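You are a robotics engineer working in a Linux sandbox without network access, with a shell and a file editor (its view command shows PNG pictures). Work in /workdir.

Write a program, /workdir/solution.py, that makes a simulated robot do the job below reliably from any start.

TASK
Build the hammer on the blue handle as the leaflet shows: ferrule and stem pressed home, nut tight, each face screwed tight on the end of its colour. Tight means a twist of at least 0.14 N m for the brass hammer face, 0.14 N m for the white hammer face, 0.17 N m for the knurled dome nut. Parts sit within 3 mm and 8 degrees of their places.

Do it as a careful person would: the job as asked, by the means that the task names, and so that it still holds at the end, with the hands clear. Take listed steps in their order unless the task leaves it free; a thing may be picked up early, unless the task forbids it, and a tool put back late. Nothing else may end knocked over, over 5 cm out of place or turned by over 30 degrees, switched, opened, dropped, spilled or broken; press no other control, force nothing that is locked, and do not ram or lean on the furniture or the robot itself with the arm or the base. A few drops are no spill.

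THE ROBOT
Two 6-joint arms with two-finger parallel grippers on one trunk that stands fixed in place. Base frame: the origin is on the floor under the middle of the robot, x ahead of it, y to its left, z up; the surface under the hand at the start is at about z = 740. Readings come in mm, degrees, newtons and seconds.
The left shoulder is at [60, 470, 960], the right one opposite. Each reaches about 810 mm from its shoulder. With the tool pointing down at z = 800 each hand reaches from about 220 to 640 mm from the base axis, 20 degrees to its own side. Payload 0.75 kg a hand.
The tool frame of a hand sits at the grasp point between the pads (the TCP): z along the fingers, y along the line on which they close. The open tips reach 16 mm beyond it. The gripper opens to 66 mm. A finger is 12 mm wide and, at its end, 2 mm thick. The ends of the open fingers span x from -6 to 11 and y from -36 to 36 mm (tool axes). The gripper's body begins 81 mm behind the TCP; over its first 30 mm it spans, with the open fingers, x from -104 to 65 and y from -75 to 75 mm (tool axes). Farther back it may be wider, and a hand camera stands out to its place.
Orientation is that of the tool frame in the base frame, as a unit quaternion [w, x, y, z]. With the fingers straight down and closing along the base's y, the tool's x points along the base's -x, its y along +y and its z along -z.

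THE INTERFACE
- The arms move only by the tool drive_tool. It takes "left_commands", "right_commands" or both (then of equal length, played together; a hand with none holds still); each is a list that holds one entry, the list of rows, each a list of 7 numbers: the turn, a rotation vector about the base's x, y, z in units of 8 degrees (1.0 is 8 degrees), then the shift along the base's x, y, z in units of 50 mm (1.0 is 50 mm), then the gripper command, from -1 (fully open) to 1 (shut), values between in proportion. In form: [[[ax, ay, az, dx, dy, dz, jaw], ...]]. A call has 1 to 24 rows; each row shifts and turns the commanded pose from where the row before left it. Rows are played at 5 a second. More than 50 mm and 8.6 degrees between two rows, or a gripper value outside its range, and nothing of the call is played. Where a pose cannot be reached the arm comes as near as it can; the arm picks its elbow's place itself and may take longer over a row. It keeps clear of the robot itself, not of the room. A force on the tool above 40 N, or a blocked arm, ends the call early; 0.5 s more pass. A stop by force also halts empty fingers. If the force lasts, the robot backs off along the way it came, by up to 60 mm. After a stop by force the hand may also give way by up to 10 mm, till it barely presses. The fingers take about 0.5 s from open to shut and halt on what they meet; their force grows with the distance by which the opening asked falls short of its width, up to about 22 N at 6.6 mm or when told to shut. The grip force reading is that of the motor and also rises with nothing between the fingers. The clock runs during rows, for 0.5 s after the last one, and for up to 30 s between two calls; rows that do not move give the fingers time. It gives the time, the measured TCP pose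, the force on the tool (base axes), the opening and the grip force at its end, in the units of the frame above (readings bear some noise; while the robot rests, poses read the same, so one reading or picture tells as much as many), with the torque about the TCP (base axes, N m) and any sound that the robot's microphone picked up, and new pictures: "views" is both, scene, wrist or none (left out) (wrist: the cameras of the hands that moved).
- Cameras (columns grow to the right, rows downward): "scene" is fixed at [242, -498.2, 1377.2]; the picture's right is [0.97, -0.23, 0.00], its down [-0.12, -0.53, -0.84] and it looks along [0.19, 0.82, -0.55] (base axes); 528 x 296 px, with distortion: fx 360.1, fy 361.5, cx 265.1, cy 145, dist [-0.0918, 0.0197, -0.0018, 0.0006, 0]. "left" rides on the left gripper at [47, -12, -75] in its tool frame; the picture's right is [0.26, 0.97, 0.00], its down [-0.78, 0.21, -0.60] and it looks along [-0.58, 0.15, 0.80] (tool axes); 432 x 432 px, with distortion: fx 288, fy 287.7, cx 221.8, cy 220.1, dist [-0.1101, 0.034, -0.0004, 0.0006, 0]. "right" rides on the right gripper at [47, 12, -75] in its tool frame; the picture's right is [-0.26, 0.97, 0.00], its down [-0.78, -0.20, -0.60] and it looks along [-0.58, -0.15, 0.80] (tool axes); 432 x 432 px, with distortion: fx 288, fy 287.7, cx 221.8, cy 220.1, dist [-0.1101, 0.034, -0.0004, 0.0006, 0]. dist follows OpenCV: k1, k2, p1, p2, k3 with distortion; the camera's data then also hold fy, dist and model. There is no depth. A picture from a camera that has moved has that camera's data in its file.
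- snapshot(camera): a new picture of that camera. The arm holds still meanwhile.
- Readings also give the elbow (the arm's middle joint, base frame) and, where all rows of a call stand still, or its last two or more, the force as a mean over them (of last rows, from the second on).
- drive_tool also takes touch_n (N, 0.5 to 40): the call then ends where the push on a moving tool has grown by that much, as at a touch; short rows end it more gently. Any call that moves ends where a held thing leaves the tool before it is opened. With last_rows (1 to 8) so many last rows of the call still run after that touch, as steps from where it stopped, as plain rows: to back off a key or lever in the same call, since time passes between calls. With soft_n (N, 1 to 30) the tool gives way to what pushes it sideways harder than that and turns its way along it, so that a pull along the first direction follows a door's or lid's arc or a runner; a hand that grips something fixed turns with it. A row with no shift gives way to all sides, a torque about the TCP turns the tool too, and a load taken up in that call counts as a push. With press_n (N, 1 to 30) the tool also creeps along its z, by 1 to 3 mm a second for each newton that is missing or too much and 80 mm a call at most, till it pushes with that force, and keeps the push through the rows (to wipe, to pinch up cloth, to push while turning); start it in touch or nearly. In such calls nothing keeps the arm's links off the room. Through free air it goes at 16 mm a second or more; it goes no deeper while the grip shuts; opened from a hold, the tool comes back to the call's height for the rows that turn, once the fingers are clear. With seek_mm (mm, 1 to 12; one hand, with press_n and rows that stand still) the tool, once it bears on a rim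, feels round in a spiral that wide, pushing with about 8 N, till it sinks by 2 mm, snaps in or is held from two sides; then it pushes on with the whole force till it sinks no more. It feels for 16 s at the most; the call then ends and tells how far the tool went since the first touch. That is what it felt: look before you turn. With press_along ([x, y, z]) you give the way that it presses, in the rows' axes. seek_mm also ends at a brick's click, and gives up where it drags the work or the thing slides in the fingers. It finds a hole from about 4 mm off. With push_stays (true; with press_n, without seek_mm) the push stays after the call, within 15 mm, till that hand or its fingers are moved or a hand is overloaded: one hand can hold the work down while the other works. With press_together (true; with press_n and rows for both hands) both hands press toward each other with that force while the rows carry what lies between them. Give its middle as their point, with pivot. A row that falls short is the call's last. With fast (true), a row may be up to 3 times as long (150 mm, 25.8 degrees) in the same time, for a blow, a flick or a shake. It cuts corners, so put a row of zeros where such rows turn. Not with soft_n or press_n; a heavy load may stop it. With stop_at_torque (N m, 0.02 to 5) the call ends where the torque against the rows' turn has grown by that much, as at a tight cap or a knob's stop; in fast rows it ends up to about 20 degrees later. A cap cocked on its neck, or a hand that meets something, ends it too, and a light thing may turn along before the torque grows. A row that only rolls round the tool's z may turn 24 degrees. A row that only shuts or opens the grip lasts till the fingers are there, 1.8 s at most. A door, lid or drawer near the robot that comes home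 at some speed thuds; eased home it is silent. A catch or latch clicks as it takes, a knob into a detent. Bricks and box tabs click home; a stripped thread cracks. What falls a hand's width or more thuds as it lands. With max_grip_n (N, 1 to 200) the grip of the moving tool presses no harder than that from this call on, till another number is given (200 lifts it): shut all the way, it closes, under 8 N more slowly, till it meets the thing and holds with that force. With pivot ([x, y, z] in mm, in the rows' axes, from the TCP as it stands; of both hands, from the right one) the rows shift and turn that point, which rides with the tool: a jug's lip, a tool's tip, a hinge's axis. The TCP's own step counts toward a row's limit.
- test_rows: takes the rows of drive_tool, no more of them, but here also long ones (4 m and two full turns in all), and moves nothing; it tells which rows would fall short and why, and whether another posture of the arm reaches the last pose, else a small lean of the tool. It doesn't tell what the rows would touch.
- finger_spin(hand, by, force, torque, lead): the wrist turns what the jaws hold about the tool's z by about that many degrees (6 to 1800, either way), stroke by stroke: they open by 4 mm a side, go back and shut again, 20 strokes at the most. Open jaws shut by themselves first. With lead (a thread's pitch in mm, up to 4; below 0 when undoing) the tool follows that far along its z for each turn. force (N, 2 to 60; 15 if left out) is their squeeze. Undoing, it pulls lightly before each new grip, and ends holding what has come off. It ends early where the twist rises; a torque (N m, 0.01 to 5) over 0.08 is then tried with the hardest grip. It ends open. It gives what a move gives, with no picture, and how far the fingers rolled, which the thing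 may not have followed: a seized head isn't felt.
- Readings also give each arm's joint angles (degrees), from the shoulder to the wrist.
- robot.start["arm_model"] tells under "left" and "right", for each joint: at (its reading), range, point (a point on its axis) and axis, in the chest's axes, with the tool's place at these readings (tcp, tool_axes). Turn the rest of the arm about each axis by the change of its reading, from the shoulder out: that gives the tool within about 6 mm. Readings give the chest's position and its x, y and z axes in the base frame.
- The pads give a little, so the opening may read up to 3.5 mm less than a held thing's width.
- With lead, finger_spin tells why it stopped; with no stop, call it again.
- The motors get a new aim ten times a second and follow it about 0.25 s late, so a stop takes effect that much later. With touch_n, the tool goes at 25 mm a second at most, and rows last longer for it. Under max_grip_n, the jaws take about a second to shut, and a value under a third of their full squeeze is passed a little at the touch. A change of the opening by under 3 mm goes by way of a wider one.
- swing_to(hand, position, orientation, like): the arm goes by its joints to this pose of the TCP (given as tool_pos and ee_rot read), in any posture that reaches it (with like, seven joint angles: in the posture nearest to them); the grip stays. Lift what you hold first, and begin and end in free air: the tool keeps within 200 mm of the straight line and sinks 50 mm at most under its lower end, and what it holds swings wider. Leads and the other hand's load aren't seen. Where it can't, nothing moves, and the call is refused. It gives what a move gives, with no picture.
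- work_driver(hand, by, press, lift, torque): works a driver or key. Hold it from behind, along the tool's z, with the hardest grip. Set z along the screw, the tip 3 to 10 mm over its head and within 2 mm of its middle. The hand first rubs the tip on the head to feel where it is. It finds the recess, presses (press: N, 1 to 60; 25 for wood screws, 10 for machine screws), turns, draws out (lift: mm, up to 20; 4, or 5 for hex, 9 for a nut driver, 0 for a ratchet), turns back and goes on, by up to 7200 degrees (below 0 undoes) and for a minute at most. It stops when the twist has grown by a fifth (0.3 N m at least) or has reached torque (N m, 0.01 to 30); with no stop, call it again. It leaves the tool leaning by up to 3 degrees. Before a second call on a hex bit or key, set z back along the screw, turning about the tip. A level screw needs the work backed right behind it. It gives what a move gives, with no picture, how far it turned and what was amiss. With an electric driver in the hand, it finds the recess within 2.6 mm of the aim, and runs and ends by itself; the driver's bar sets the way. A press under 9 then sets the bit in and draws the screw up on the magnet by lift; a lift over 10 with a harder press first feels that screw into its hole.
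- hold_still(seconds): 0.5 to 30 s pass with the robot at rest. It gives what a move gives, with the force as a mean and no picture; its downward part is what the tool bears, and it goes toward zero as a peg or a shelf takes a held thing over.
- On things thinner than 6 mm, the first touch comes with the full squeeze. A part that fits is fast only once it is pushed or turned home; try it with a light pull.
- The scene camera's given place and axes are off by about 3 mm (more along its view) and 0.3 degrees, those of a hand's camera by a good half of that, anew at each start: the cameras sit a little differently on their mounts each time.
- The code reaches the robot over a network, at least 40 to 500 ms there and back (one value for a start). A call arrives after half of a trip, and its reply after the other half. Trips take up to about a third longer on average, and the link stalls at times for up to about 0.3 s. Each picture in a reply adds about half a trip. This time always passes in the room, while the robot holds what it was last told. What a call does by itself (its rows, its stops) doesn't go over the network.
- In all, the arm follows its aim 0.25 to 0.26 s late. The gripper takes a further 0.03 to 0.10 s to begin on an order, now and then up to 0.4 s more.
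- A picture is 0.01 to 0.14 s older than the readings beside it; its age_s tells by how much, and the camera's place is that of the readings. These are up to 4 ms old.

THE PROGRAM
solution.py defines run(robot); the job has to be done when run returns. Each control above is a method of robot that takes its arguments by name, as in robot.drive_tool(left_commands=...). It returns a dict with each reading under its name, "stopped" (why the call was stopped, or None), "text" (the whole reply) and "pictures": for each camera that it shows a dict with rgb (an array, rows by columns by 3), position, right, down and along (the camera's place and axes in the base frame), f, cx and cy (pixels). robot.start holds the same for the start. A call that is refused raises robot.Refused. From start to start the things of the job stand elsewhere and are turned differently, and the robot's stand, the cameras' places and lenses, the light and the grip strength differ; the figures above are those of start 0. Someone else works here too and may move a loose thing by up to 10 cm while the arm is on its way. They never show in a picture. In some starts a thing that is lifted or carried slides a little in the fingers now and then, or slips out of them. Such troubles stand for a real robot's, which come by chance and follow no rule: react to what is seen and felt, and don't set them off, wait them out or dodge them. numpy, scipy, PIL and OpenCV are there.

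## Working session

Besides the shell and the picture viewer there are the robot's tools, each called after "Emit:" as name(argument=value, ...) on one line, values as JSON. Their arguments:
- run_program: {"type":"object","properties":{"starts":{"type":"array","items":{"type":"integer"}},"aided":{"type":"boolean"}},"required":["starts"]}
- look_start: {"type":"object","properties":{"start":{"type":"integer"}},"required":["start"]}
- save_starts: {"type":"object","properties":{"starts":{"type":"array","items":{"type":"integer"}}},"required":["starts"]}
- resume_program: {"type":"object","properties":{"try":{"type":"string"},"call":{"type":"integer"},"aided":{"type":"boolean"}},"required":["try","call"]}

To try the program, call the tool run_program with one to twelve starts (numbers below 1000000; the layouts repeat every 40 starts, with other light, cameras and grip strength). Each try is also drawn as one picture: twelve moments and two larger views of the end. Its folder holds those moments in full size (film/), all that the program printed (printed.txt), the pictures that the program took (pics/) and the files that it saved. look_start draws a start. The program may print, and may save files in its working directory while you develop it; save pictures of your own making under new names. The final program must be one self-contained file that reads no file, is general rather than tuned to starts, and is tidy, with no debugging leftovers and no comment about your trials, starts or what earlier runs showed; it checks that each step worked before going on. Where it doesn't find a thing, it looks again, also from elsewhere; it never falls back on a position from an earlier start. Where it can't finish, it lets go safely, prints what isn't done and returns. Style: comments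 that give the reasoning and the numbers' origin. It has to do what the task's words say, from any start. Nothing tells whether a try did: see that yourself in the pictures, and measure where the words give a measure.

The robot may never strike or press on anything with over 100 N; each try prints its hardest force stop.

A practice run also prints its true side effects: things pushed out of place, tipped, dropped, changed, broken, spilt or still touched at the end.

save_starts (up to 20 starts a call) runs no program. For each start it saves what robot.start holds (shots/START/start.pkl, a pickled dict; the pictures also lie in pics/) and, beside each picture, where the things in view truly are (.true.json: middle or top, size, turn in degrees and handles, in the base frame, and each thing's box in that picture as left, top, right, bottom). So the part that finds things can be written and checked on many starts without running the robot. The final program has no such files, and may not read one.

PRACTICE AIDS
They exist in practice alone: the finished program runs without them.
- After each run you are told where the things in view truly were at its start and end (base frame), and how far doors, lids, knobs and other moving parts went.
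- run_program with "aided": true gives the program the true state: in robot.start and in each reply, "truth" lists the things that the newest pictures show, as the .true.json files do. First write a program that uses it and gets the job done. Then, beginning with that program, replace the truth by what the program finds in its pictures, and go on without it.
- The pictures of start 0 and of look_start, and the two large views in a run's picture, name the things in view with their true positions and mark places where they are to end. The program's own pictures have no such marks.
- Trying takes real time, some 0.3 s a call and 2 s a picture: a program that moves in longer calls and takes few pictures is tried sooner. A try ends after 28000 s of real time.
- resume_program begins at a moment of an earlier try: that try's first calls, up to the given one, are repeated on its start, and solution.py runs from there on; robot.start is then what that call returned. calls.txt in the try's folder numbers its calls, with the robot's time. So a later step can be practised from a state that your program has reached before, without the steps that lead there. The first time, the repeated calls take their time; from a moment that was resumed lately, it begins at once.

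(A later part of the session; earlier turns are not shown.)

```bash
cd /workdir && cat src/g_cell.py src/h_finding.py
```

```text
# ---------------------------------------------------------------------------------------- cell

class Cell:
    """The robot, and all that is known of what stands round it."""
    # Upper arm upright, forearm level and turned a little inward, hand down: high and out of the way.
    PARK = {"left": (-15, 0, 85, 0, 80, 0), "right": (15, 0, 85, 0, 80, 0)}

    def __init__(self, robot):
        self.robot, self.reply, self.sounds = robot, robot.start, []
        self.parts, self.lids, self.random = make_parts(), [], np.random.default_rng(0)
        self.views = []  # the pictures from above that still show things as they lie
        self.handle, self.flats = make_holds()
        self.hammer = np.eye(4)  # its pose: it can spin and lean in its block
        self.leaflet = Leaflet.stood(LIP[0][1] + 10)  # as near as it can be, till it is seen
        self.bench = find_bench(View(robot.start["pictures"]["scene"]), 740).pose
        chest = np.array(robot.start["chest position"])
        self.arms = [Arm(self, name, shift(chest + robot.start["arm_model"][name]["point"][1]))
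                     for name in ("left", "right")]

    def call(self, control, **arguments):
        try:
            reply = getattr(self.robot, control)(**arguments)
        except self.robot.Refused as refusal:
            raise Trouble(f"{control} was refused: {refusal}") from refusal
        self.reply = {**self.reply, **reply}
        self.sounds += re.findall("[a-z]+", str(reply.get("heard") or ""))
        return reply

    @property
    def missing(self):
        return [part for part in self.parts if part.pose is None and not part.mounted and not self.holder_of(part)]

    @property
    def loose(self):
        return [part for part in self.parts if part.pose is not None and not part.mounted and not self.holder_of(part)]

    def holder_of(self, part):
        return next((arm for arm in self.arms if arm.held is part), None)

    def forget(self, part):
        part.pose, part.last_pose, part.mounted, part.gap, part.mishaps = None, part.pose, False, 0.0, 0
        self.views = []

    def loose_solids(self, but=()):
        return [solid.moved(part.pose) for part in self.loose if part not in but for solid in part.solids]

    def hammer_solids(self, before=None):
        """The hammer as it stands, or as it will stand when that part's turn comes."""
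        parts = self.parts[:self.parts.index(before)] if before else [part for part in self.parts if part.mounted]
        solids = [Bench.handle, Bench.neck] + [solid.moved(part.place) for part in parts for solid in part.solids]
        return [solid.moved(self.hammer) for solid in solids]

    def surroundings(self, but=(), sink=0.0):
        """All but the hammer and the arms. Fingertips may come nearer to the floors by the sink."""
        deck = Solid.box((-300, 190), (-650, 650), (700, 838)).moved(inv(self.bench))  # carries the arms
        floors = [floor.moved(shift(-sink * Z)) for floor in Bench.floors + self.lids]
        return [deck, Leaflet.solid.moved(self.leaflet), *floors, *Bench.fixtures, *self.loose_solids(but)]

    def solids(self):
        return self.surroundings() + self.hammer_solids()

    def height(self, points):
        """The level of what is under these points."""
        level = np.full(points.shape[:-1], TABLE_Z)
        for solid in Bench.floors + self.lids + [Bench.lip, Bench.block, Bench.holder]:
            top = solid.corners[:, 2].max()
            level = np.where(solid.distance(points * (1, 1, 0) + (top - 0.1) * Z) < 0, np.maximum(level, top), level)
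        return level

    def screens(self):
        """What can hide a loose part."""
        return [Bench.board.moved(shift(-2 * Z)), Bench.lip, Bench.block, Bench.holder, *self.hammer_solids()]

    def park(self, arm):
        if sweep(arm.joints, self.PARK[arm.name]) > 30:
            arm.travel(self.PARK[arm.name])
# ------------------------------------------------------------------------------------- finding

SURE, FAIR = 0.76, 0.6  # scores of a match: wrong parts stay below 0.7, and mostly below 0.6
BOARD_POINTS = grid(range(-125, 100, 25), range(-220, 221, 20), [0])


def floor_points(cell, spacing):
    """Where a loose part can lie: between the table's edge, the leaflet, the bottles and the cloths."""
    points = grid(np.arange(-180, 200, spacing), np.arange(-360, 370, spacing), [0])
    points[:, 2] = cell.height(points)
    return points[gaps(points + 10 * Z, [Leaflet.solid.moved(cell.leaflet), Bench.handle, *Bench.fixtures], 20) > 5]


def heading(azimuth, elevation):
    return (turn(Z, azimuth) @ turn(Y, -np.asarray(elevation)))[..., :3, 0]


def viewpoints(arm, cameras):
    """The postures for those of the camera poses that the arm can take up well clear of everything."""
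    postures = arm.calibration.joints(cameras.reshape(-1, 4, 4) @ inv(arm.mount))
    postures = postures[leeway(postures) > 3]
    solids = arm.cell.solids() + arm.other.solids() + [Bench.unseen for part in arm.cell.missing if part.shape is STEM]
    return postures[arm.clearance(postures, solids, WIDE_OPEN) >= Arm.TRAVEL_GAP] if len(postures) else postures


def calibrate(arm):
    """Looks at the bench from four postures that differ in every joint, so that the joints' errors come apart."""
    side = 1 if arm.name == "left" else -1
    for x, y, distance, elevation, azimuth, roll in ((-20, 90, 400, 75, 130, 0), (-20, 60, 350, 60, 150, 60),
                                                     (-30, 0, 380, 70, 100, -60), (-40, 130, 300, 88, 100, 100)):
        outward = heading(side * azimuth + np.array([-20, 0, 20]), elevation)
        cameras = frame((x, side * y, 0) + distance * outward, -outward)[:, None] @ turn(Z, np.arange(0, 360, 20))
        postures = viewpoints(arm, cameras)
        if len(postures):
            arm.travel(postures[abs(postures[:, 5] - roll).argmin()])
            arm.snapshot()
    arm.find_mount(arm.views)
    for view in arm.views:
        arm.sight_bench(view)
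    arm.cell.views += arm.views


def go_to_look(arm, targets, distances, elevations, worth):
    """Points the camera at one of the targets from where the picture is worth most, set against the way there."""
    cell, random, trial = arm.cell, arm.cell.random, copy(arm.views[-1])
    if not arm.other.held:
        cell.park(arm.other)
    trial.fingers, trial.screens = arm.fingers_in_view(WIDE_OPEN), cell.screens()

    def gain(posture):
        trial.pose = arm.calibration.tool(posture) @ arm.mount
        return worth(trial) / (3000 + sweep(posture, arm.joints))

    outward = heading(random.uniform(0, 360, 600), random.uniform(*elevations, 600))
    eyes = random.choice(targets, 600) + random.uniform(*distances, (600, 1)) * outward
    cameras = frame(eyes, -outward) @ turn(Z, random.uniform(0, 360, 600))
    arm.travel(max(viewpoints(arm, cameras), key=gain, default=cell.PARK[arm.name]))
    if arm.jaw > -1 and not arm.held:
        arm.open(WIDE_OPEN)


def look_round(arm):
    """Takes three pictures of the places that have been seen least, those on and near the mat first."""
    cell = arm.cell
    points = floor_points(cell, 20) + 6 * Z
    for _ in range(3):
        wanted = 0.5 ** (sum(view.sees(points, cell.screens()) for view in cell.views) + Bench.mat.distance(points) / 70)
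        go_to_look(arm, points, (280, 300), (60, 90),
                   lambda view: np.sum(wanted * view.sees(points) / norm(points - view.eye, axis=1) ** 3))
        cell.views.append(arm.look())


def look_closely(cell, spot):
    """Takes three pictures of the spot from nearby, each from another side."""
    arm, sides = min(cell.arms, key=lambda arm: norm(arm.calibration.shoulder[:3, 3] - spot)), [-Z]
    for _ in range(3):
        go_to_look(arm, [spot], (180, 260), (50, 85), lambda view: view.sees(spot + circle(20, 0, 12)[0]).mean()
                   * min(angle(view.eye - spot, np.array(sides)).min(), 45) / norm(view.eye - spot))
        cell.views.append(arm.look())
        sides.append(cell.views[-1].eye - spot)


def find_leaflet(cell):
    poses = [Leaflet.stood(155, yaw) for yaw in range(-6, 7, 2)]
    offsets = grid(range(-30, 60, 2), range(-40, 41, 3), [0])
    start = peaks(scan(Leaflet, poses, offsets, cell.views), poses, offsets, 1)[0]
    fit = Fit(Leaflet, start, cell.views, spread((3, 5, 3), (0.5, 0.5, 2)), (4, 3, 2))
    if fit.support > 0.6:
        cell.leaflet = fit.pose


def roundness(view, points, radii=(10, 12.5, 15)):
    """How much of a ring of edges, of one of those radii, the picture shows round each point."""
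    pixels, sizes, edges = view.project(points), np.outer(radii, view.focal[0] / apply(inv(view.pose), points)[:, 2]), []
    for a in np.radians(np.arange(0, 360, 22.5)):
        across = cv2.GaussianBlur(view.contours @ np.float32([np.cos(2 * a), np.sin(2 * a)]), (0, 0), 0.7).clip(0) ** 2
        u, v = np.rint(pixels + sizes[..., None] * (np.cos(a), np.sin(a))).clip(0, view.size - 1).astype(int).T
        edges.append(cv2.dilate(across, np.ones((3, 3)))[v, u].max(axis=1))
    return np.mean(edges, axis=0)


def glint(view, points):
    """How clear a narrow white highlight is at each point: bare steel has one, however it lies."""
    narrow = cv2.morphologyEx(view.rgb.min(axis=2), cv2.MORPH_TOPHAT, np.ones((7, 7)))
    u, v = np.rint(view.project(points)).astype(int).T
    return cv2.dilate(narrow, np.ones((5, 5)))[v, u].clip(0, 80)


def likely_spots(cell, cue, count):
    """The free places where the pictures agree best on that cue."""
    points = (floor_points(cell, 3) + np.outer((7, 12, 17, 25, 33), Z)[:, None]).reshape(-1, 3)
    points = points[gaps(points, cell.screens() + cell.loose_solids() + cell.lids, 10) > 4]
    totals, counts = np.zeros((2, len(points)))
    for view in cell.views:
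        seen = view.sees(points, cell.screens())
        totals[seen] += cue(view, points[seen])
        counts += seen
    scores = totals / (counts + 0.5)
    for _ in range(count):
        spot = points[scores.argmax()]
        scores[norm((points - spot)[:, :2], axis=1) < 20] = 0
        if gaps(spot, cell.loose_solids(), 10) > 4:
            yield spot


def views_of(cell, spot):
    """The nearest pictures that show the spot."""
    views = sorted((copy(view) for view in cell.views), key=lambda view: norm(view.eye - spot))
    for view in views:
        view.screens = [solid for solid in view.screens + cell.screens() if solid.hides(view.eye, spot, 70)]
    return [view for view in views if view.sees(spot[None])[0]][:6]


def shade(views, channel, points):
    """By how much a colour channel is higher at the points than on the board, which shares their light."""
    steps = []
    for view in views:
        both = [view.project(some[view.sees(some)]) for some in (BOARD_POINTS, points)]
        if all(map(len, both)):
            steps += list(np.diff([np.percentile(sample(view.channels[channel], some[None]), 75) for some in both]))
    return np.median(steps or [0])


def miscolour(part, at, views):
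    """By how much the colours speak against the part in that pose.

    Brass and copper are at least 0.3 redder than the board, steel and white no redder at all.
    White is at least 0.22 brighter than the board, steel at most 0.1.
    """
    if part.shape is HEAD:
        white, brass = (shade(views, REDDER, apply(at @ end, circle(11, -2, 16)[0])) for end in (WHITE_END, BRASS_END))
        return 0.15 * (white > brass)
    surface = apply(at, np.concatenate([circle(radius, z, int(radius) + 1)[0] for radius, z in part.shape.stations]))
    red, bright = (shade(views, channel, surface) - 0.15 for channel in (REDDER, BRIGHTER))
    if part.shape in (FERRULE, SLEEVE, BRASS_FACE):
        return max(-red, 0)
    return max(red, 0, {NUT: bright, WHITE_FACE: -bright}.get(part.shape, 0))


def attitudes(shape):
    """The ways it can be turned, about 20 degrees apart, in one group for each tilt."""
    if shape is HEAD:
        return [turn(Z, np.arange(-90, 90, 15)) @ turn(Y, tilt) for tilt in (0, 90)]
    counts = {tilt: int(16 * np.sin(np.radians(tilt))) + 1 for tilt in np.linspace(0, 180, 9)}
    return [turn(Z, 360 * np.arange(count) / count) @ turn(Y, tilt) for tilt, count in counts.items()]


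def best_of_scan(views, shape, poses, offsets):
    return peaks(scan(shape, poses, offsets, views[:5], 1.2), poses, offsets, 1)[0]


def guesses(cell, part, spot, views, thorough=False):
    """Rough poses in which the part could lie at the spot: the best for each tilt, or for every attitude."""
    steps, best = np.arange(-6, 7, 2), partial(best_of_scan, views)
    if part.shape is STEM:  # too long for coarse turns: first a piece of its shank, then the place along that
        shank = best(SHANK, shift(spot) @ np.concatenate(attitudes(SHANK)[:5]) @ shift(-15 * Z), grid(*[steps[1:-1]] * 3))
        shank = Fit(SHANK, shank, views, spread(3, 10), (4, 3, 2), shank @ shift(15 * Z)).pose
        slides = np.outer(np.arange(-80, 11, 1.5), shank[:3, 2])
        return [best(STEM, [shank], slides), best(STEM, [shank @ shift(30 * Z) @ turn(X, 180)], -slides),
                best(STEM, [shift([*spot[:2], cell.height(spot)])], grid(steps, steps, [0]))]
    floors = cell.height(spot + circle(16, 0, 12)[0])  # at a step it may rest on either level or between them
    offsets = grid(steps, steps, np.arange(floors.min(), min(floors.max(), spot[2]) + 1, 2))
    groups = [shift(spot * (1, 1, 0)) @ poses @ shift(-part.middle) for poses in attitudes(part.shape)]
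    return [best(part.shape, shift(-np.outer(apply(poses, part.skin)[..., 2].min(axis=1), Z)) @ poses, offsets)
            for poses in (np.concatenate(groups)[:, None] if thorough else groups)]


def unrest(cell, part, at):
    """By how many mm the part in that pose is sunk into something, or would have to tip till it bears on something."""
    points = apply(at, np.concatenate([solid.skin(2.5) for solid in part.solids]))
    room = gaps(points, cell.surroundings([part]) + cell.hammer_solids(), 6)
    sides = (points - apply(at, part.middle)) @ circle(1, 0, 8)[0].T > -3
    return max(-room.min(), *[room[side].min() for side in sides.T])


def bore_evidence(part, at, views):
    """From -1 to 1: whether the end with the thread shows a dark hole and the other end shows none."""
    votes = [0]
    for view, (height, sign) in itertools.product(views, ((0, 1), (part.shape.length, -1))):
        if sign * unit(apply(inv(at), view.eye))[2] < -0.25:
            rings = view.project(apply(at, np.r_[circle(1.5, height, 12)[0], circle(7.5, height, 12)[0]]))
            hole, rim = np.median(sample(view.channels[BRIGHTER], rings.reshape(2, 12, 2)), axis=(1, 2))
            votes.append(sign * np.clip((rim - hole) / 0.2 - 1, -1, 1))
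    return np.mean(votes)


def recognise(cell, part, spot, views, hunches=()):
    """How well the part explains what is at the spot (0.6 to 1 if it is that part), and its pose there."""
    def judged(start):
        fit = Fit(part.shape, start, views, spread(2, 12), (4, 3, 2, 2), start @ shift(part.middle))
        score = fit.support - 0.05 * max(unrest(cell, part, fit.pose) - 1.5, 0) - 0.12 * max(3 - len(views), 0)
        score -= 1.5 * max(0.2 - scan(part.shape, [fit.pose], np.zeros((1, 3)), views).max(), 0)  # mere clutter
        score += 0.05 * (part.shape is FERRULE)  # some of its outline is lost in the shade of its bore
        if part.torque:
            score += 0.1 * bore_evidence(part, fit.pose, views) - 0.05
        return score - 1.5 * miscolour(part, fit.pose, views) if score > 0.2 else score, fit.pose

    if not views:
        return 0.0, shift(spot)
    best = max(map(judged, [*guesses(cell, part, spot, views), *hunches]), key=itemgetter(0))
    # A fit can catch on the edges of a highlight, so a fair one has all other attitudes as its rivals,
    # and is then searched round, either way up.
    if 0.45 < best[0] < SURE + 0.06:
        best = max(best, *map(judged, guesses(cell, part, apply(best[1], part.middle), views, True)), key=itemgetter(0))
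    nods, offsets = turn(grid((-5, 0, 5), (-5, 0, 5), [0])), grid(*[np.linspace(-4, 4, 7)] * 3)
    for flips in [turn(X, [0, 180])] * 2:
        if 0.2 < best[0] < SURE:
            around = best[1] @ shift(part.middle) @ nods @ flips[:, None] @ shift(-part.middle)
            best = max(best, *[judged(best_of_scan(views, part.shape, poses, offsets)) for poses in around], key=itemgetter(0))
    return best


def find_parts(cell):
    """Looks through the pictures for the missing parts. A doubtful match counts only after a closer look."""
    def is_open(part, at):
        return part in cell.missing and gaps(apply(at, part.middle), cell.loose_solids(), 10) > 4

    def accept(matches, least):
        matches.sort(key=itemgetter(0), reverse=True)
        for score, at, part in matches:
            if score > least and is_open(part, at):
                either_way = part.shape in (FERRULE, HEAD)  # pictures do not tell their two ends apart
                part.pose = part.overturned(at) if either_way and at[2, 2] < 0 else at

    def match_near(part, at, count):
        spot = apply(at, part.middle)
        return (*recognise(cell, part, spot, views_of(cell, spot)[:count], [at]), part)

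    far, near = [match_near(part, part.last_pose, 6) for part in cell.missing if part.last_pose is not None], []
    for cue in (roundness, glint):
        for spot in likely_spots(cell, cue, 16 if len(cell.missing) > 2 else 40):
            views = views_of(cell, spot)
            far += [(*recognise(cell, part, spot, views), part) for part in cell.missing
                    if cue is roundness or part.shape is STEM]
            accept(far, SURE)
    for score, at, part in far:
        if score > 0.38 and is_open(part, at) and sum(match[2] is part for match in near) < 3:
            look_closely(cell, apply(at, part.middle))
            near.append(match_near(part, at, 5))
            accept(near, (SURE + FAIR) / 2)
    accept(near, FAIR)


def find_lids(cell):
    for spot in likely_spots(cell, partial(roundness, radii=[LID.radius]), 4):
        fit = Fit(LID, shift([*spot[:2], TABLE_Z]), views_of(cell, spot) or cell.views, spread((4, 4, 0.5), 0.5), (6, 4, 2))
        if fit.support > 0.48 and gaps(fit.pose[:3, 3], cell.lids + [Bench.board], 30) > 20:
            cell.lids.append(Solid.cylinder(LID.radius + 0.5, (TABLE_Z, TABLE_Z + LID.length), *fit.pose[:2, 3]))


def locate(cell, part):
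    """Finds what is missing in new pictures, and keeps looking from elsewhere if this part is among it."""
    for count in range(3):
        if part in cell.missing or cell.missing and not count:
            del cell.views[:-14]
            for arm in cell.arms:
                look_round(arm)
            find_parts(cell)
    if part in cell.missing:
        for other in cell.loose:  # it may have been taken for one of these
            cell.forget(other)
        part.mounted = all(other.mounted for other in cell.parts[:cell.parts.index(part)])  # or be on the hammer after all
        raise Trouble(f"the {part.name} is nowhere to be seen")


def still_there(cell, part, view):
    """Corrects the part's place by the picture. Tells whether it and its neighbours lie as they were thought to."""
    before, missing, view = apply(part.pose, part.middle), cell.missing, copy(view)
    screens = view.screens + cell.screens()
    for other in cell.loose:
        view.screens = screens + cell.loose_solids([other])
        fit = search_near(other.shape, other.pose, [view], spread((2.5, 2.5, 0.3), (0.5, 0.5, 3)),
                          shift(apply(other.pose, other.middle)))
        if fit.count > 50 and fit.support < (0.42 if other is part else 0.25):
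            cell.forget(other)
        elif other is part:
            part.pose = fit.pose
    return cell.missing == missing and norm(apply(part.pose, part.middle) - before) < 4


def survey(cell):
    """Calibrates both arms and finds what lies about."""
    for arm in cell.arms[::-1]:
        cell.park(arm)
    for arm in cell.arms[::-1]:
        cell.park(arm.other)
        calibrate(arm)
        find_leaflet(cell)
        look_round(arm)
        if len(arm.calibration.sightings) < 4:
            raise Trouble(f"the {arm.name} camera does not make out the bench")
    find_lids(cell)
    find_parts(cell)
```

```bash
cd /workdir && cat src/i_handling.py src/j_mounting.py
```

```text
# ------------------------------------------------------------------------------------ handling

PUT_DOWN_COST, HAND_OVER_COST = 3.0, 4.0
HOVER = 22  # the gap from which a part is brought to the hammer
LIFT = 45  # clears the lip, the block and the parts that lie low
SINK = 9  # so much nearer than to other things the fingertips may come to the floor

Grasp = namedtuple("Grasp", "cost arm grip opening")


def turner(cell, part):
    """The arm that screws the part on: the one that its end faces, or the nearer one if it faces up."""
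    end = apply(cell.hammer @ part.seat, 400 * Z)
    return min(cell.arms, key=lambda arm: norm(arm.calibration.shoulder[:3, 3] - end))


def best_seat(arm, part, grip):
    """The cost of mounting the part with this grip, and the part's pose on the hammer that suits best."""
    seats, pitch = arm.cell.hammer @ part.seat @ part.rolls[::2], pitch_of(grip)
    if (pitch > (56 if not part.torque else 35 if part.shape is NUT else 9)
            or norm(apply(inv(grip), (Hand.PAD_X, 0, part.depth))[:2]) > 12
            or part.torque and arm is not turner(arm.cell, part)):
        return np.inf, None
    home = seats @ inv(grip)
    way = np.array([seats @ shift((part.ledges[0] + HOVER) * Z) @ inv(grip), home, home @ shift(-part.approach * Z)])
    costs = arm.awkwardness(way, arm.cell.surroundings([part]), part.width + 12) + (pitch / 24) ** 2
    if part.torque:  # the wrist should have its whole roll ahead of it
        costs += (arm.calibration.joints(home)[:, 5] + 180) / 200
    return costs.min(), seats[costs.argmin()]


def later_costs(cell, part):
    """For each arm and each of the part's grips: the cost of mounting it at once, and by the best detour."""
    direct = {arm: np.array([best_seat(arm, part, grip)[0] if cost == 0 else np.inf
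                             for grip, cost in zip(part.grips, part.grip_costs)]) for arm in cell.arms}
    pitches, regrasp = pitch_of(part.grips), PUT_DOWN_COST + np.min([*direct.values()])
    return direct, {arm: np.where(is_upright(part.grips), regrasp + (pitches / 50) ** 2,
                                  HAND_OVER_COST + min(direct[arm.other][pitches.argmin()], regrasp)) for arm in cell.arms}


def best_grasp(cell, part, pose, later, solids, every=1):
    """The best way to take the part from that pose, given what each arm's grips cost later on."""
    best = Grasp(np.inf, None, None, None)
    for these, margin, arm in itertools.product((part.grip_costs < 1, part.grip_costs >= 1), (9, 6, 4, 2.5), later):
        costs = later[arm] + part.grip_costs + risk(margin)
        these = these & (costs < best.cost)
        grips = (part.grips[these, None] @ part.rolls[::every]).reshape(-1, 4, 4)
        tools = pose @ inv(grips)
        lean = angle(tools[:, :3, 2], -Z)
        costs = np.repeat(costs[these], len(part.rolls[::every])) + (lean / 60) ** 2
        tips = apply(tools, grid((-1.2, 8.6), (-part.width / 2, part.width / 2), [Hand.TIP]))
        hopeful = (costs < best.cost) & (lean < 62) & np.all(tips[..., 2] > cell.height(tips) + 0.3, axis=-1)
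        if hopeful.any():
            tools, opening = tools[hopeful], part.widest + 2 * margin
            way = np.array([tools @ shift(-back * Z) for back in (part.approach, 18, 0)] + [shift(LIFT * Z) @ tools])
            costs = costs[hopeful] + arm.awkwardness(way, solids, opening)
            if costs.min() < best.cost:
                best = Grasp(costs.min(), arm, grips[hopeful][costs.argmin()], opening)
    return best


def plan_grasp(cell, part, hammer, at_once=True, but=()):
    direct, detour = later_costs(cell, part)
    later = {arm: np.minimum(direct[arm], detour[arm]) if at_once else detour[arm] for arm in cell.arms}
    return best_grasp(cell, part, part.pose, later, cell.surroundings([part, *but], SINK) + hammer)


def take(arm, part, tool):
    """Comes on along the fingers to that pose and shuts them on the part."""
    start, opening, tip = arm.tool, arm.opening, Hand.TIP * Z
    clear = tool @ shift((22 - part.approach) * Z)
    arm.glide(clear)
    arm.settle(tip, clear @ shift(tip), np.clip((opening - part.widest) / 6, 1, 2.5), 4)
    arm.glide(tool @ shift(-2 * Z), 5, free=False)
    if norm(arm.place(tip, tool)[0] - tip) < 9:
        arm.settle(tip, tool @ shift(tip), 1.0, 1.0)
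    miss = norm(arm.place(tip, tool)[0] - tip)
    if miss < 5:
        arm.open(0)
        if part.width - 5 < arm.opening < part.widest + 4:
            arm.held, arm.grip = part, inv(arm.tool) @ part.pose
            arm.grip[1, 3] = (inv(tool) @ part.pose)[1, 3]  # the fingers draw it to their middle
            return
    found = f"stopped {miss:.0f} mm short of" if miss >= 5 else f"shut to {arm.opening:.0f} mm on"
    part.mishaps += 1
    if not part.mounted:
        arm.cell.forget(part)
    arm.open(opening)
    arm.glide(start)
    raise Trouble(f"the {arm.name} hand {found} the {part.name}")


def pick(cell, part, at_once=True):
    """Lifts the part from where it lies, after a last look from just above it."""
    for arm in cell.arms:
        if arm.held:
            put_down(arm)
    for _ in range(4):
        locate(cell, part)
        _, arm, grip, opening = plan_grasp(cell, part, cell.hammer_solids(), at_once)
        if arm is None:
            cell.forget(part)
            raise Trouble(f"neither hand can get at the {part.name}")
        cell.park(arm.other)
        arm.open(opening)
        arm.travel(part.pose @ inv(grip) @ shift(-part.approach * Z))
        if still_there(cell, part, arm.look()):
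            take(arm, part, part.pose @ inv(grip))
            arm.glide(shift(LIFT * Z) @ arm.tool)
            arm.sight_load()
            return arm
    raise Trouble(f"the {part.name} is never where it was seen")


def put_down(arm):
    """Sets the part on the board, upright if the grip allows, where it can be taken well when its turn comes."""
    cell, part = arm.cell, arm.held
    places = grid(np.arange(BOARD[0][0] + 30, LIP[0][0], 18), np.arange(BOARD[1][0] + 30, BOARD[1][1] - 29, 18), [0])
    attitude = turn(X, 180) @ arm.grip  # under a hand that points straight down
    axis = Z if is_upright(arm.grip) else -Z if pitch_of(arm.grip) > 136 else attitude[:3, 2] * (1, 1, 0)
    attitude = frame(0 * Z, axis, attitude[:3, 0] * (1, 1, 99)) @ shift(-part.middle)
    attitude = shift(-apply(attitude, part.skin)[:, 2].min() * Z) @ attitude
    poses = (shift(places)[:, None] @ turn(Z, np.arange(0, 360, 30)) @ attitude).reshape(-1, 4, 4)
    tools = poses @ inv(arm.grip)
    way = np.array([shift(LIFT * Z) @ tools, tools, tools @ shift(-part.approach * Z)])
    room = gaps(apply(poses, part.skin), [Bench.rest, *Bench.fixtures, *cell.loose_solids()], 50).min(axis=1)
    costs = arm.awkwardness(way, cell.surroundings([], SINK) + cell.hammer_solids(), part.widest + 14)
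    costs += np.where(room > 12, risk(room / 3), np.inf)  # its neighbours need room for the fingers too
    costs += (poses[:, 0, 3] / 150) ** 2  # away from the bench's edge
    solids, direct = cell.surroundings([], SINK) + cell.hammer_solids(part), later_costs(cell, part)[0]
    some = [k for k in costs.reshape(-1, 12).argmin(axis=1) + np.arange(0, len(costs), 12) if np.isfinite(costs[k])]
    if not some:
        raise Trouble(f"there is no place to stand the {part.name}")
    place = poses[min(some, key=lambda k: costs[k] + min(best_grasp(cell, part, poses[k], direct, solids, 4).cost, 99))]
    cell.park(arm.other)
    arm.travel(shift(LIFT * Z) @ place @ inv(arm.grip))
    arm.sight_load()
    arm.glide(shift(5 * Z) @ place @ inv(arm.grip))
    arm.advance(arm.grip[:3, 3], shift(place[:3, 3]), -3)
    arm.release()
    part.pose = place


def hand_over(giver):
    """The other hand takes the part from above, with its fingers between those of the giver."""
    cell, taker, part = giver.cell, giver.other, giver.held
    if part.shape is HEAD and pitch_of(giver.grip) < 80:
        giver.grip = part.overturned(giver.grip)  # its top and bottom are alike
    meetings, hands = giver.grip @ inv(part.take_overs), [Hand.at(round(width)) for width in (part.width, part.widest + 14)]
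    room = np.min([gaps(apply(at, a.skin[0]), b.solids, 10).min(axis=1)
                   for a, b, at in itertools.product(hands, hands, (meetings, inv(meetings)))], axis=0)
    grip = part.take_overs[np.argmax(room - abs(meetings[:, 1, 1]))]
    middle = apply(inv(cell.bench), cell.random.uniform((280, -80, 820), (480, 80, 1100), (6000, 3)))
    poses = pose(Rotation.random(len(middle), cell.random).as_matrix(), middle)
    gives, takes, back = poses @ inv(giver.grip), poses @ inv(grip), shift(-part.approach * Z)
    costs = (giver.awkwardness(np.array([gives, gives @ back]), cell.solids(), WIDE_OPEN)
             + taker.awkwardness(np.array([takes @ back, takes]), cell.solids(), WIDE_OPEN)
             + middle[:, 2] / 200 + (middle[:, 0] / 120) ** 2)  # low and over the board, in case it falls
    for k in costs.argsort()[:min(50, np.isfinite(costs).sum())]:
        if taker.clearance(taker.calibration.joints(takes[k]), giver.solids(giver.calibration.joints(gives[k]))[-2:]) > 20:
            break
    else:
        raise Trouble(f"the hands cannot meet to pass the {part.name}")
    giver.travel(gives[k])
    giver.sight_load()
    part.pose = giver.tool @ giver.grip
    taker.open(part.widest + 18)
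    taker.travel(part.pose @ inv(grip) @ back)
    view = taker.look()
    view.screens = [solid.moved(giver.tool) for solid in Hand.at(round(giver.opening)).fingers]
    fit = search_near(part.shape, part.pose, [view], spread(2, 1.5))
    if fit.support > 0.5:
        part.pose = fit.pose
    take(taker, part, part.pose @ inv(grip))
    giver.release()
    cell.park(giver)
    taker.sight_load()


def bars_the_way(cell, other, part):
    if other.pose is None or part.pose is None or cell.holder_of(part) or norm((other.pose - part.pose)[:3, 3]) > 80:
        return False
    with_it, without = (plan_grasp(cell, part, cell.hammer_solids(), but=but).cost for but in ([], [other]))
    return with_it > without + 4 * PUT_DOWN_COST


def fetch(cell, part):
    """Gives the arm that holds the part, once one holds it so that it can be mounted."""
    if part.mishaps > 1 and cell.holder_of(part):  # it may lie in the fingers quite otherwise than it seems
        put_down(cell.holder_of(part))
        cell.forget(part)
    for other in cell.parts:
        if other is not part and not other.mounted and bars_the_way(cell, other, part):
            move_aside(cell, other)
    for _ in range(8):
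        arm = cell.holder_of(part) or pick(cell, part)
        if not is_upright(arm.grip):
            hand_over(arm)
        elif best_seat(arm, part, arm.grip)[0] < np.min([*later_costs(cell, part)[0].values()]) + PUT_DOWN_COST + 2:
            return arm
        else:
            put_down(arm)
    raise Trouble(f"no hand gets a good grip on the {part.name}")


def move_aside(cell, part):
    arm = cell.holder_of(part) or pick(cell, part, at_once=False)
    if not is_upright(arm.grip):
        hand_over(arm)
    put_down(cell.holder_of(part))


def lay_ready(cell, part):
    """Moves a part now if the growing hammer would bar the way to it."""
    if cell.holder_of(part) or part.pose is not None and (
            plan_grasp(cell, part, cell.hammer_solids(part)).cost
            > plan_grasp(cell, part, cell.hammer_solids(), at_once=False).cost + 1):
        move_aside(cell, part)
# ------------------------------------------------------------------------------------ mounting

HOME = 2.4  # the 3 mm that the task allows, less the error of a picture


def sight_hammer(arm, but=None):
    """Sees how the hammer leans and how far it has spun in its block. Gives the picture."""
    cell, view = arm.cell, copy(arm.look())
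    view.screens = view.screens + [solid.moved(arm.tool) for solid in arm.load]
    members = [(part.shape, part.place) for part in (cell.handle, *cell.parts)
               if part.mounted and (part is not but or part.shape is HEAD)]  # the head alone shows the spin
    poses = cell.hammer @ turn(Z, np.arange(-40, 41, 5) if HEAD in dict(members) else [0])
    offsets = grid(np.arange(-12, 12.1, 0.8), np.arange(-12, 12.1, 0.8), [0])
    starts = [cell.hammer, *peaks(scan(Group(members[-2:]), poses, offsets, [view]), poses, offsets, 4)]
    # Left alone it stands upright in its hole; a hand can lean it, about a point halfway up that hole.
    lean = 2 if arm.other.held and arm.other.held.mounted else 0.2
    fit = max((Fit(Group(members), turn(Z, untwist(start)[5]), [view], spread(0.4, (lean, lean, 10)),
                   (4, 3, 2, 2), shift(20 * Z), first=start) for start in starts),
              key=lambda fit: fit.support - 0.003 * abs(untwist(inv(cell.hammer) @ fit.pose)[5]))
    if fit.support > 0.35:
        cell.hammer = fit.pose
    view.fit = fit
    return view


def sight_gap(cell, part, view, gaps_tried):
    """How far the part is seen to be from its seat, and how well: 0.5 to 0.9, and 0.3 to 0.55 if it is not there."""
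    seat = cell.hammer @ part.seat
    poses = seat @ shift(np.outer(gaps_tried, Z))
    starts = [cell.hammer @ part.place, *peaks(scan(part.shape, poses, np.zeros((1, 3)), [view]), poses, np.zeros((1, 3)), 3)]
    fits = [Fit(part.shape, start, [view], spread((0.3, 0.3, 3), 0.5), (4, 3, 2, 2)) for start in starts]
    # The leaflet's print behind the hammer has edges everywhere, so their direction has to count too.
    scores = [(fit.support / 2 + scan(part.shape, [fit.pose], grid(*[(-0.5, 0, 0.5)] * 3), [view]).max())
              * min(fit.count / 60, 1) for fit in fits]
    return (inv(seat) @ fits[np.argmax(scores)].pose)[2, 3], max(scores)


def is_home(cell, part):
    """Measures the part's gap from the side. A picture that does not show it home is backed by two more."""
    seat, sightings, sides = cell.hammer @ part.seat, [], [-Z]
    spot = apply(seat, part.middle)
    arm = min(cell.arms, key=lambda arm: norm(arm.tool[:3, 3] - spot))
    for _ in range(3):
        go_to_look(arm, [spot], (160, 180), (0, 70), lambda view: np.sin(np.radians(angle(view.eye - spot, seat[:3, 2]))) ** 2
                   * min(angle(view.eye - spot, np.array(sides)).min(), 30))
        view = sight_hammer(arm, part)
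        sides.append(view.eye - spot)
        gap, support = sight_gap(cell, part, view, np.arange(-2, part.ledges[0] + 4, 0.7))
        if support > 0.45 + 0.06 * min(part.mishaps, 2):
            sightings.append(gap)
            part.gap = max(np.median(sightings), 0)
            if part.gap < HOME:
                return True
    if not sightings:
        cell.forget(part)
        raise Trouble(f"the {part.name} is not seen on the hammer")
    return False


def seat_for(arm, part, grip):
    cost, seat = best_seat(arm, part, grip)
    if not np.isfinite(cost):
        raise Trouble(f"the {part.name} cannot be put on as it lies in the {arm.name} hand")
    return seat


def bring(arm):
    """Takes the part in the hand to just before the hammer. Gives its pose on the seat."""
    cell, part = arm.cell, arm.held
    seat = inv(cell.hammer) @ seat_for(arm, part, arm.grip)
    arm.travel(cell.hammer @ seat @ shift((part.ledges[0] + HOVER) * Z) @ inv(arm.grip))
    arm.sight_load()
    sight_hammer(arm)
    seat = cell.hammer @ seat
    arm.glide(seat @ shift((part.ledges[0] + 5) * Z) @ inv(arm.grip), 5)
    arm.settle(arm.grip[:3, 3], seat @ shift((part.ledges[0] + 5) * Z), 0.8, 3.5)
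    return seat


def pass_ledge(arm, seat, ledge):
    """Pecks at an edge, ever wider round the aim, till the part has sunk past it."""
    foot = arm.grip[:3, 3]
    if arm.level(foot, seat) > ledge + 8:
        arm.glide(seat @ shift((ledge + 3) * Z) @ inv(arm.grip), 5, free=False)
    for count in range(16):
        before = arm.level(foot, seat)
        arm.advance(foot, seat, min(before, ledge + 1) - 7)  # about 5 N if it catches
        if arm.level(foot, seat) < ledge - 5:
            return
        if arm.level(foot, seat) > before - 1.2:
            arm.peck(foot, seat @ shift([*arm.cell.random.normal(0, min(0.15 * count, 1.4), 2), 0]), 11)
    arm.held.mishaps += 1
    raise Trouble(f"the {arm.held.name} does not go on")


def is_fast(cell):
    """Whether all press fits so far hold: each snaps as it takes, and pops if it comes loose again."""
    return cell.sounds.count("snap") - cell.sounds.count("pop") >= sum(part.snaps and part.mounted for part in cell.parts)


def press_home(arm, point, seat):
    """Presses ever harder till the fits have snapped. Parts slide in the fingers from about 15 N on."""
    for newtons in (5, 9, 13):
        if not is_fast(arm.cell):
            arm.push(point, seat, newtons)
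    arm.push(point, seat, 0)


def lower(arm, seat):
    """Takes the part in the hand down onto its seat, and lets go of it there."""
    part, foot = arm.held, arm.grip[:3, 3]
    for ledge in part.ledges:
        if arm.level(foot, seat) > ledge - 5:
            pass_ledge(arm, seat, ledge)
    part.mounted, part.mishaps = True, 0
    if arm.level(foot, seat) > 9:
        arm.glide(seat @ shift(3 * Z) @ inv(arm.grip), 5, free=False)
    arm.advance(foot, seat, -4)
    press_home(arm, foot, seat)
    part.gap = 0.0
    if part.shape is FERRULE and not is_fast(arm.cell):
        # Its two ends look nearly alike, but it takes hold only with the right one first.
        part.mounted, arm.grip = False, part.overturned(arm.grip)
        raise Trouble("the ferrule does not snap, so it is turned over")
    arm.release()


def retake(cell, part):
    """Grips a part again that is on the hammer but not home. Gives the arm and the part's pose on the seat."""
    costs = later_costs(cell, part)[0]
    arm = min(costs, key=lambda arm: costs[arm].min())
    grip = part.grips[costs[arm].argmin()]
    seat = inv(cell.hammer) @ seat_for(arm, part, grip)
    cell.park(arm.other)
    arm.travel(cell.hammer @ seat @ shift(part.gap * Z) @ inv(grip) @ shift(-part.approach * Z))
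    arm.open(part.widest + 14)
    sight_hammer(arm)
    part.pose = cell.hammer @ seat @ shift(part.gap * Z)
    take(arm, part, part.pose @ inv(grip))
    return arm, cell.hammer @ seat


def slide_on(cell, part):
    """Puts the part on, and presses it again till it is seen to be home and, if it is a press fit, heard to be fast."""
    if not part.mounted:
        arm = fetch(cell, part)
        cell.park(arm.other)
        lower(arm, bring(arm))
    elif not is_home(cell, part) or not is_fast(cell):
        lower(*retake(cell, part))
    if not is_home(cell, part) or not is_fast(cell):
        raise Trouble(f"the {part.name} is {part.gap:.1f} mm from its seat, {'fast' if is_fast(cell) else 'with no snap'}")
```

```bash
cd /workdir && cat src/k_screwing.py src/l_job.py
```

```text
# ------------------------------------------------------------------------------------ screwing
# The handle spins freely in its block, so one hand steadies the hammer while the other turns.

FULL_ROLL = 160
# Fingers that slip round a part which is home walk off it within some 100 degrees.
SHORT_ROLL = 35


def spin_posture(arm, part):
    """The posture with the wrist's axis through the part, and its lean: as much as the arm's reach calls for."""
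    place = arm.cell.hammer @ part.place
    point, axis, leans = apply(place, part.hold), place[:3, 2], np.arange(0, 25, 0.5)
    hinge = unit(np.cross(axis, arm.calibration.shoulder[:3, 3] - point))
    tools = shift(point) @ turn(hinge, leans) @ frame(0 * Z, -axis) @ shift(-part.depth * Z)
    postures = arm.calibration.joints(tools @ twist(arm.calibration.error[12:])) * (1, 1, 1, 1, 1, 0)
    # With the elbow straighter than this, the scatter of its aim grows to several millimetres of height.
    first = np.argmax((leeway(postures) > 0) & (postures[:, 2] > 36))
    return postures[first], leans[first]


def steady(arm, hold, part):
    """Takes hold of the hammer, clear of the room that the other hand sweeps as it turns the part."""
    cell, opening = arm.cell, hold.width + 24
    if arm.held is hold:
        return
    if not arm.other.held:
        cell.park(arm.other)
    work = arm.other.calibration.tool(spin_posture(arm.other, part)[0])
    room = [Solid.cylinder(*size).moved(work) for size in ((55, (-70, -5)), (85, (-92, -68)), (118, (-170, -92)))]
    tools = cell.hammer @ hold.seat @ inv(hold.grips)
    costs = arm.awkwardness(np.array([tools @ shift(-back * Z) for back in (hold.approach, 30, 0)]),
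                            cell.surroundings() + room, opening)
    if not np.isfinite(costs.min()):
        raise Trouble(f"the {arm.name} hand cannot get at the {hold.name}")
    arm.travel(tools[costs.argmin()] @ shift(-hold.approach * Z))
    arm.open(opening)
    sight_hammer(arm)
    # Fingers that shut on the flats a little askew bring the head back in line with the arms.
    hold.pose = cell.hammer @ turn(Z, -untwist(cell.hammer)[5].clip(-10, 10)) @ hold.seat
    take(arm, hold, hold.pose @ inv(hold.grips[costs.argmin()]))
    cell.hammer = hold.pose @ inv(hold.seat)


def inspect_load(arm):
    """Has the other hand look at the part from the side. Seen from its end, a lean looks like a shift."""
    part, start = arm.held, arm.tool @ arm.grip
    hand = [solid.moved(arm.tool) for solid in Hand.at(round(arm.opening)).solids]
    pivot = arm.tool @ shift(apply(arm.grip, part.hold))
    go_to_look(arm.other, [pivot[:3, 3]], (150, 190), (0, 75), lambda view: view.sees(apply(start, part.skin), hand).mean()
               * (1 - unit(apply(inv(start), view.eye))[2] ** 2) ** 2 / norm(view.eye - pivot[:3, 3]))
    view = copy(arm.other.look())
    view.screens = hand + arm.cell.hammer_solids()
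    poses, offsets = pivot @ turn(Y, np.arange(-24, 25, 4)) @ inv(pivot) @ start, grid(*[np.arange(-4, 4.1, 0.8)] * 3)
    fit = max((Fit(part.shape, start, [view], spread(2, (2, 8, 2)), (4, 3, 2, 2), pivot, first=first)
               for first in [start, *peaks(scan(part.shape, poses, offsets, [view]), poses, offsets, 6)]),
              key=lambda fit: fit.support - 0.004 * norm(fit.move[3:]))
    if fit.support > 0.55 and fit.count > 25:
        arm.grip = inv(arm.tool) @ fit.pose
    return fit


def first_turn(arm, seat):
    """Turns the part about its own axis as far as the arm can: by the wrist alone, unless the hand leans."""
    if pitch_of(arm.grip) < 9:
        arm.roll(FULL_ROLL - arm.command[5])
    else:
        postures = arm.calibration.joints(seat @ turn(Z, -np.arange(0, 200, 5)) @ inv(seat) @ arm.tool)
        arm.follow(postures[np.cumprod(leeway(postures) > -2) > 0], free=False)


def start_thread(arm):
    """Sets the part on the plain tip of its thread and turns it, till a light pull no longer takes it off."""
    cell, part = arm.cell, arm.held
    for count in range(3):
        seat = bring(arm) @ shift([*cell.random.normal(0, 0.4 * count, 2), 0])
        foot, start = arm.grip[:3, 3], arm.joints[5]
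        arm.advance(foot, seat, part.ledges[0] - 5)
        for _ in range(3):
            if arm.level(foot, seat) > part.ledges[0] - 1:
                arm.peck(foot, seat, 8)
        arm.push(foot, seat, 2.5)
        first_turn(arm, seat)
        part.gap = part.thread - part.lead * (arm.joints[5] - start) / 360
        # The steadying hand yields too, so the pull is judged by the distance between the hands.
        before = apply(inv(arm.other.tool) @ arm.tool, foot)
        arm.advance(foot, seat, arm.level(foot, seat) + 9)
        if norm(apply(inv(arm.other.tool) @ arm.tool, foot) - before) < 3:
            arm.push(foot, seat, 0)
            part.mounted, part.mishaps = True, 0
            return
        arm.glide(seat @ shift(15 * Z) @ inv(seat) @ arm.tool)
    part.mishaps += 1
    raise Trouble(f"the {part.name} does not take on its thread")


def regrip(arm, part, roll, aside, idle=None):
    """Lets go of the part, rolls the wrist back to that angle, and grips it again where it is seen.

    To the list idle it adds what the torque reads while the wrist rolls forward with nothing in the hand.
    """
    cell, tips, level = arm.cell, np.array([aside, 0, Hand.TIP]), max(part.gap + 3, 4.5)
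    clear = 12 if part.shape is NUT else level  # round the nut, the fingertips pass over the head
    posture = np.r_[spin_posture(arm, part)[0][:5], roll]
    if arm.held is part:
        arm.open(part.width + 14)
        arm.settle(Hand.TIP * Z, cell.hammer @ part.seat @ shift(clear * Z), 3, 3)
        arm.roll(roll - arm.command[5])
    else:
        arm.travel(arm.calibration.tool(posture) @ shift(-part.approach * Z))
        arm.open(part.width + 14)
        sight_hammer(arm)
        arm.held, posture = part, np.r_[spin_posture(arm, part)[0][:5], roll]
    tool = arm.calibration.tool(posture)
    if angle(tool[:3, 2], arm.tool[:3, 2]) > 2.5 or norm(tool[:3, 3] - arm.tool[:3, 3]) > 20:
        arm.glide(tool @ shift((part.gap - clear) * Z), 5)
    for _ in range(0 if idle is None or len(idle) > 5 else 3):
        arm.roll(4, rest=0)
        idle.append(arm.resistance)
    sight_hammer(arm)
    arm.settle(tips, cell.hammer @ part.seat @ shift(level * Z), 1.2, 1.5)
    arm.open(0)
    if abs(arm.opening - part.width) > 4:
        raise Trouble(f"the {arm.name} hand shut to {arm.opening:.0f} mm on the {part.name}")


def run_down(arm, nut):
    """Turns the nut till it clamps the head. The stem then creeps round in the handle, and the head shows it."""
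    cell, closed = arm.cell, 0
    for _ in range(60):
        # A hand that leans rides up and down on the nut as it rolls, which also calls for short strokes.
        reach = SHORT_ROLL if nut.gap < 1.5 else 45 if spin_posture(arm, nut)[1] > 7 else FULL_ROLL
        before = cell.hammer
        regrip(arm, nut, -reach, 1.5)
        nut.gap = (nut.gap + sight_gap(cell, nut, arm.views[-1], np.arange(-2, 10, 0.7))[0]) / 2
        closed += nut.gap < 0.6
        if closed > 6 or closed > 1 and untwist(inv(before) @ cell.hammer)[5] < -3:
            return
        try:
            arm.roll(2 * reach)
        except Stopped:
            if nut.gap < 1.8:
                return
        nut.gap = max(nut.gap - nut.lead * reach / 180, 0)
    raise Trouble("the nut does not come down")


def square_up(arm, nut):
    """Spins the whole hammer by its nut till the head lies across the board, where both hands can get at it."""
    for _ in range(6):
        yaw = untwist(arm.cell.hammer)[5].clip(-2 * SHORT_ROLL, 2 * SHORT_ROLL)
        if abs(yaw) < 10:
            break
        if arm.other.held:
            arm.other.release()
        regrip(arm, nut, -yaw / 2, 1.5)
        arm.roll(yaw)
        arm.cell.hammer = arm.cell.hammer @ turn(Z, -yaw)
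        sight_hammer(arm)


def tighten(arm, part, grips):
    """Turns the part in small steps while it feels the torque. Tells whether the part has proved tight."""
    reach = SHORT_ROLL if part.shape is NUT else FULL_ROLL
    idle, peaks = [], []
    for _ in range(grips):
        step, slow_steps, peak = 4, 8 * (part.gap < 0.5 or any(np.array(peaks[-1:]) > 1)), 0.0
        regrip(arm, part, -reach, 2.0, idle)
        while arm.command[5] + step < reach + 5 and peak < 2 * part.torque and (slow_steps or peak < part.torque):
            try:
                arm.roll(step, rest=0)
            except Stopped:
                break
            part.gap = max(part.gap - part.lead * step / 360, 0)
            torque = arm.resistance - np.percentile(idle, 70)
            # Once the part is home the torque grows by 0.01 N m a degree, till the fingers slip near 0.3 N m.
            slow_steps = 7 if torque >= part.torque > peak else max(slow_steps - 1, 0)
            step, peak = 4 if slow_steps else 18, max(peak, torque)
        peaks.append(peak / part.torque)
        # The thread's own friction is in the reading too, so the measure has to be passed well and repeatedly.
        if any(len(peaks) >= times and min(peaks[-times:]) >= factor for times, factor in ((2, 1.9), (3, 1.5), (5, 1.15))):
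            return True
    return False


def screw_on(cell, part):
    """Screws the part on till it is felt to be tight and seen to be home."""
    is_nut, arm = part.shape is NUT, turner(cell, part)
    if part.mounted:
        is_home(cell, part)
    else:
        fetch(cell, part)
        cell.park(arm.other)
        arm.travel(seat_for(arm, part, arm.grip) @ shift((part.ledges[0] + HOVER) * Z) @ inv(arm.grip))
        inspect_load(arm)
        steady(arm.other, cell.handle if is_nut else cell.flats, part)
        start_thread(arm)
    if is_nut:
        steady(arm.other, cell.handle, part)
        run_down(arm, part)
        square_up(arm, part)
        arm.release()
    steady(arm.other, cell.flats, part)
    tight = tighten(arm, part, 7 if is_nut else 14)
    if is_nut and not is_fast(cell):
        press_home(arm, Hand.TIP * Z, cell.hammer)
    arm.release()
    cell.park(arm.other)
    if not is_home(cell, part) or not tight:
        raise Trouble(f"the {part.name} is {part.gap:.1f} mm from its seat and {'feels' if tight else 'does not feel'} tight")
# ------------------------------------------------------------------------------------- the job

def recover(cell):
    """Gets both hands clear of the hammer after trouble. A hand that still has a loose part keeps it."""
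    for arm in sorted(cell.arms, key=lambda arm: arm.held not in cell.parts):  # the steadying hand lets go last
        part = arm.held
        if arm.command is None:
            arm.relax()
        if part and part.mounted:
            part.mishaps += arm.has_lost_hold
            arm.release()
        elif part:
            seat = cell.hammer @ part.seat
            foot = arm.place(arm.grip[:3, 3], seat)[0]
            way_out = part.ledges[0] + HOVER - foot[2] if norm(foot[:2]) < 12 and foot[2] > -10 else 0
            if arm.has_lost_hold:
                cell.forget(part)
                part.mounted = way_out > 0  # it may have dropped into place, so the hammer is looked at first
                arm.release()
            elif way_out > 0:
                arm.glide(shift(way_out * seat[:3, 2]) @ arm.tool)


def persist(step, cell, *arguments, tries=9):
    """Does a step, and takes it up again from how things then stand if it runs into trouble. Tells whether it worked."""
    for _ in range(tries):
        try:
            recover(cell)
            step(cell, *arguments)
            return True
        except Trouble as trouble:
            print(f"Trouble: {trouble}")
    return False


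def clear_away(cell, arm):
    """Leaves the hand empty and out of the way."""
    if arm.held:
        put_down(arm)
    cell.park(arm)


def run(robot):
    cell = Cell(robot)
    undone = list(cell.parts)
    if persist(survey, cell):
        for part in cell.parts[1:]:
            persist(lay_ready, cell, part, tries=3)
        for part in cell.parts:
            if persist(screw_on if part.torque else slide_on, cell, part):
                undone.remove(part)
            elif not (part.torque and part.mounted):  # the screwed parts do not rest on one another
                break
    for arm in cell.arms:
        persist(clear_away, cell, arm, tries=3)
    print(f"Not done: {', '.join(part.name for part in undone)}." if undone else "The hammer is built.")
```

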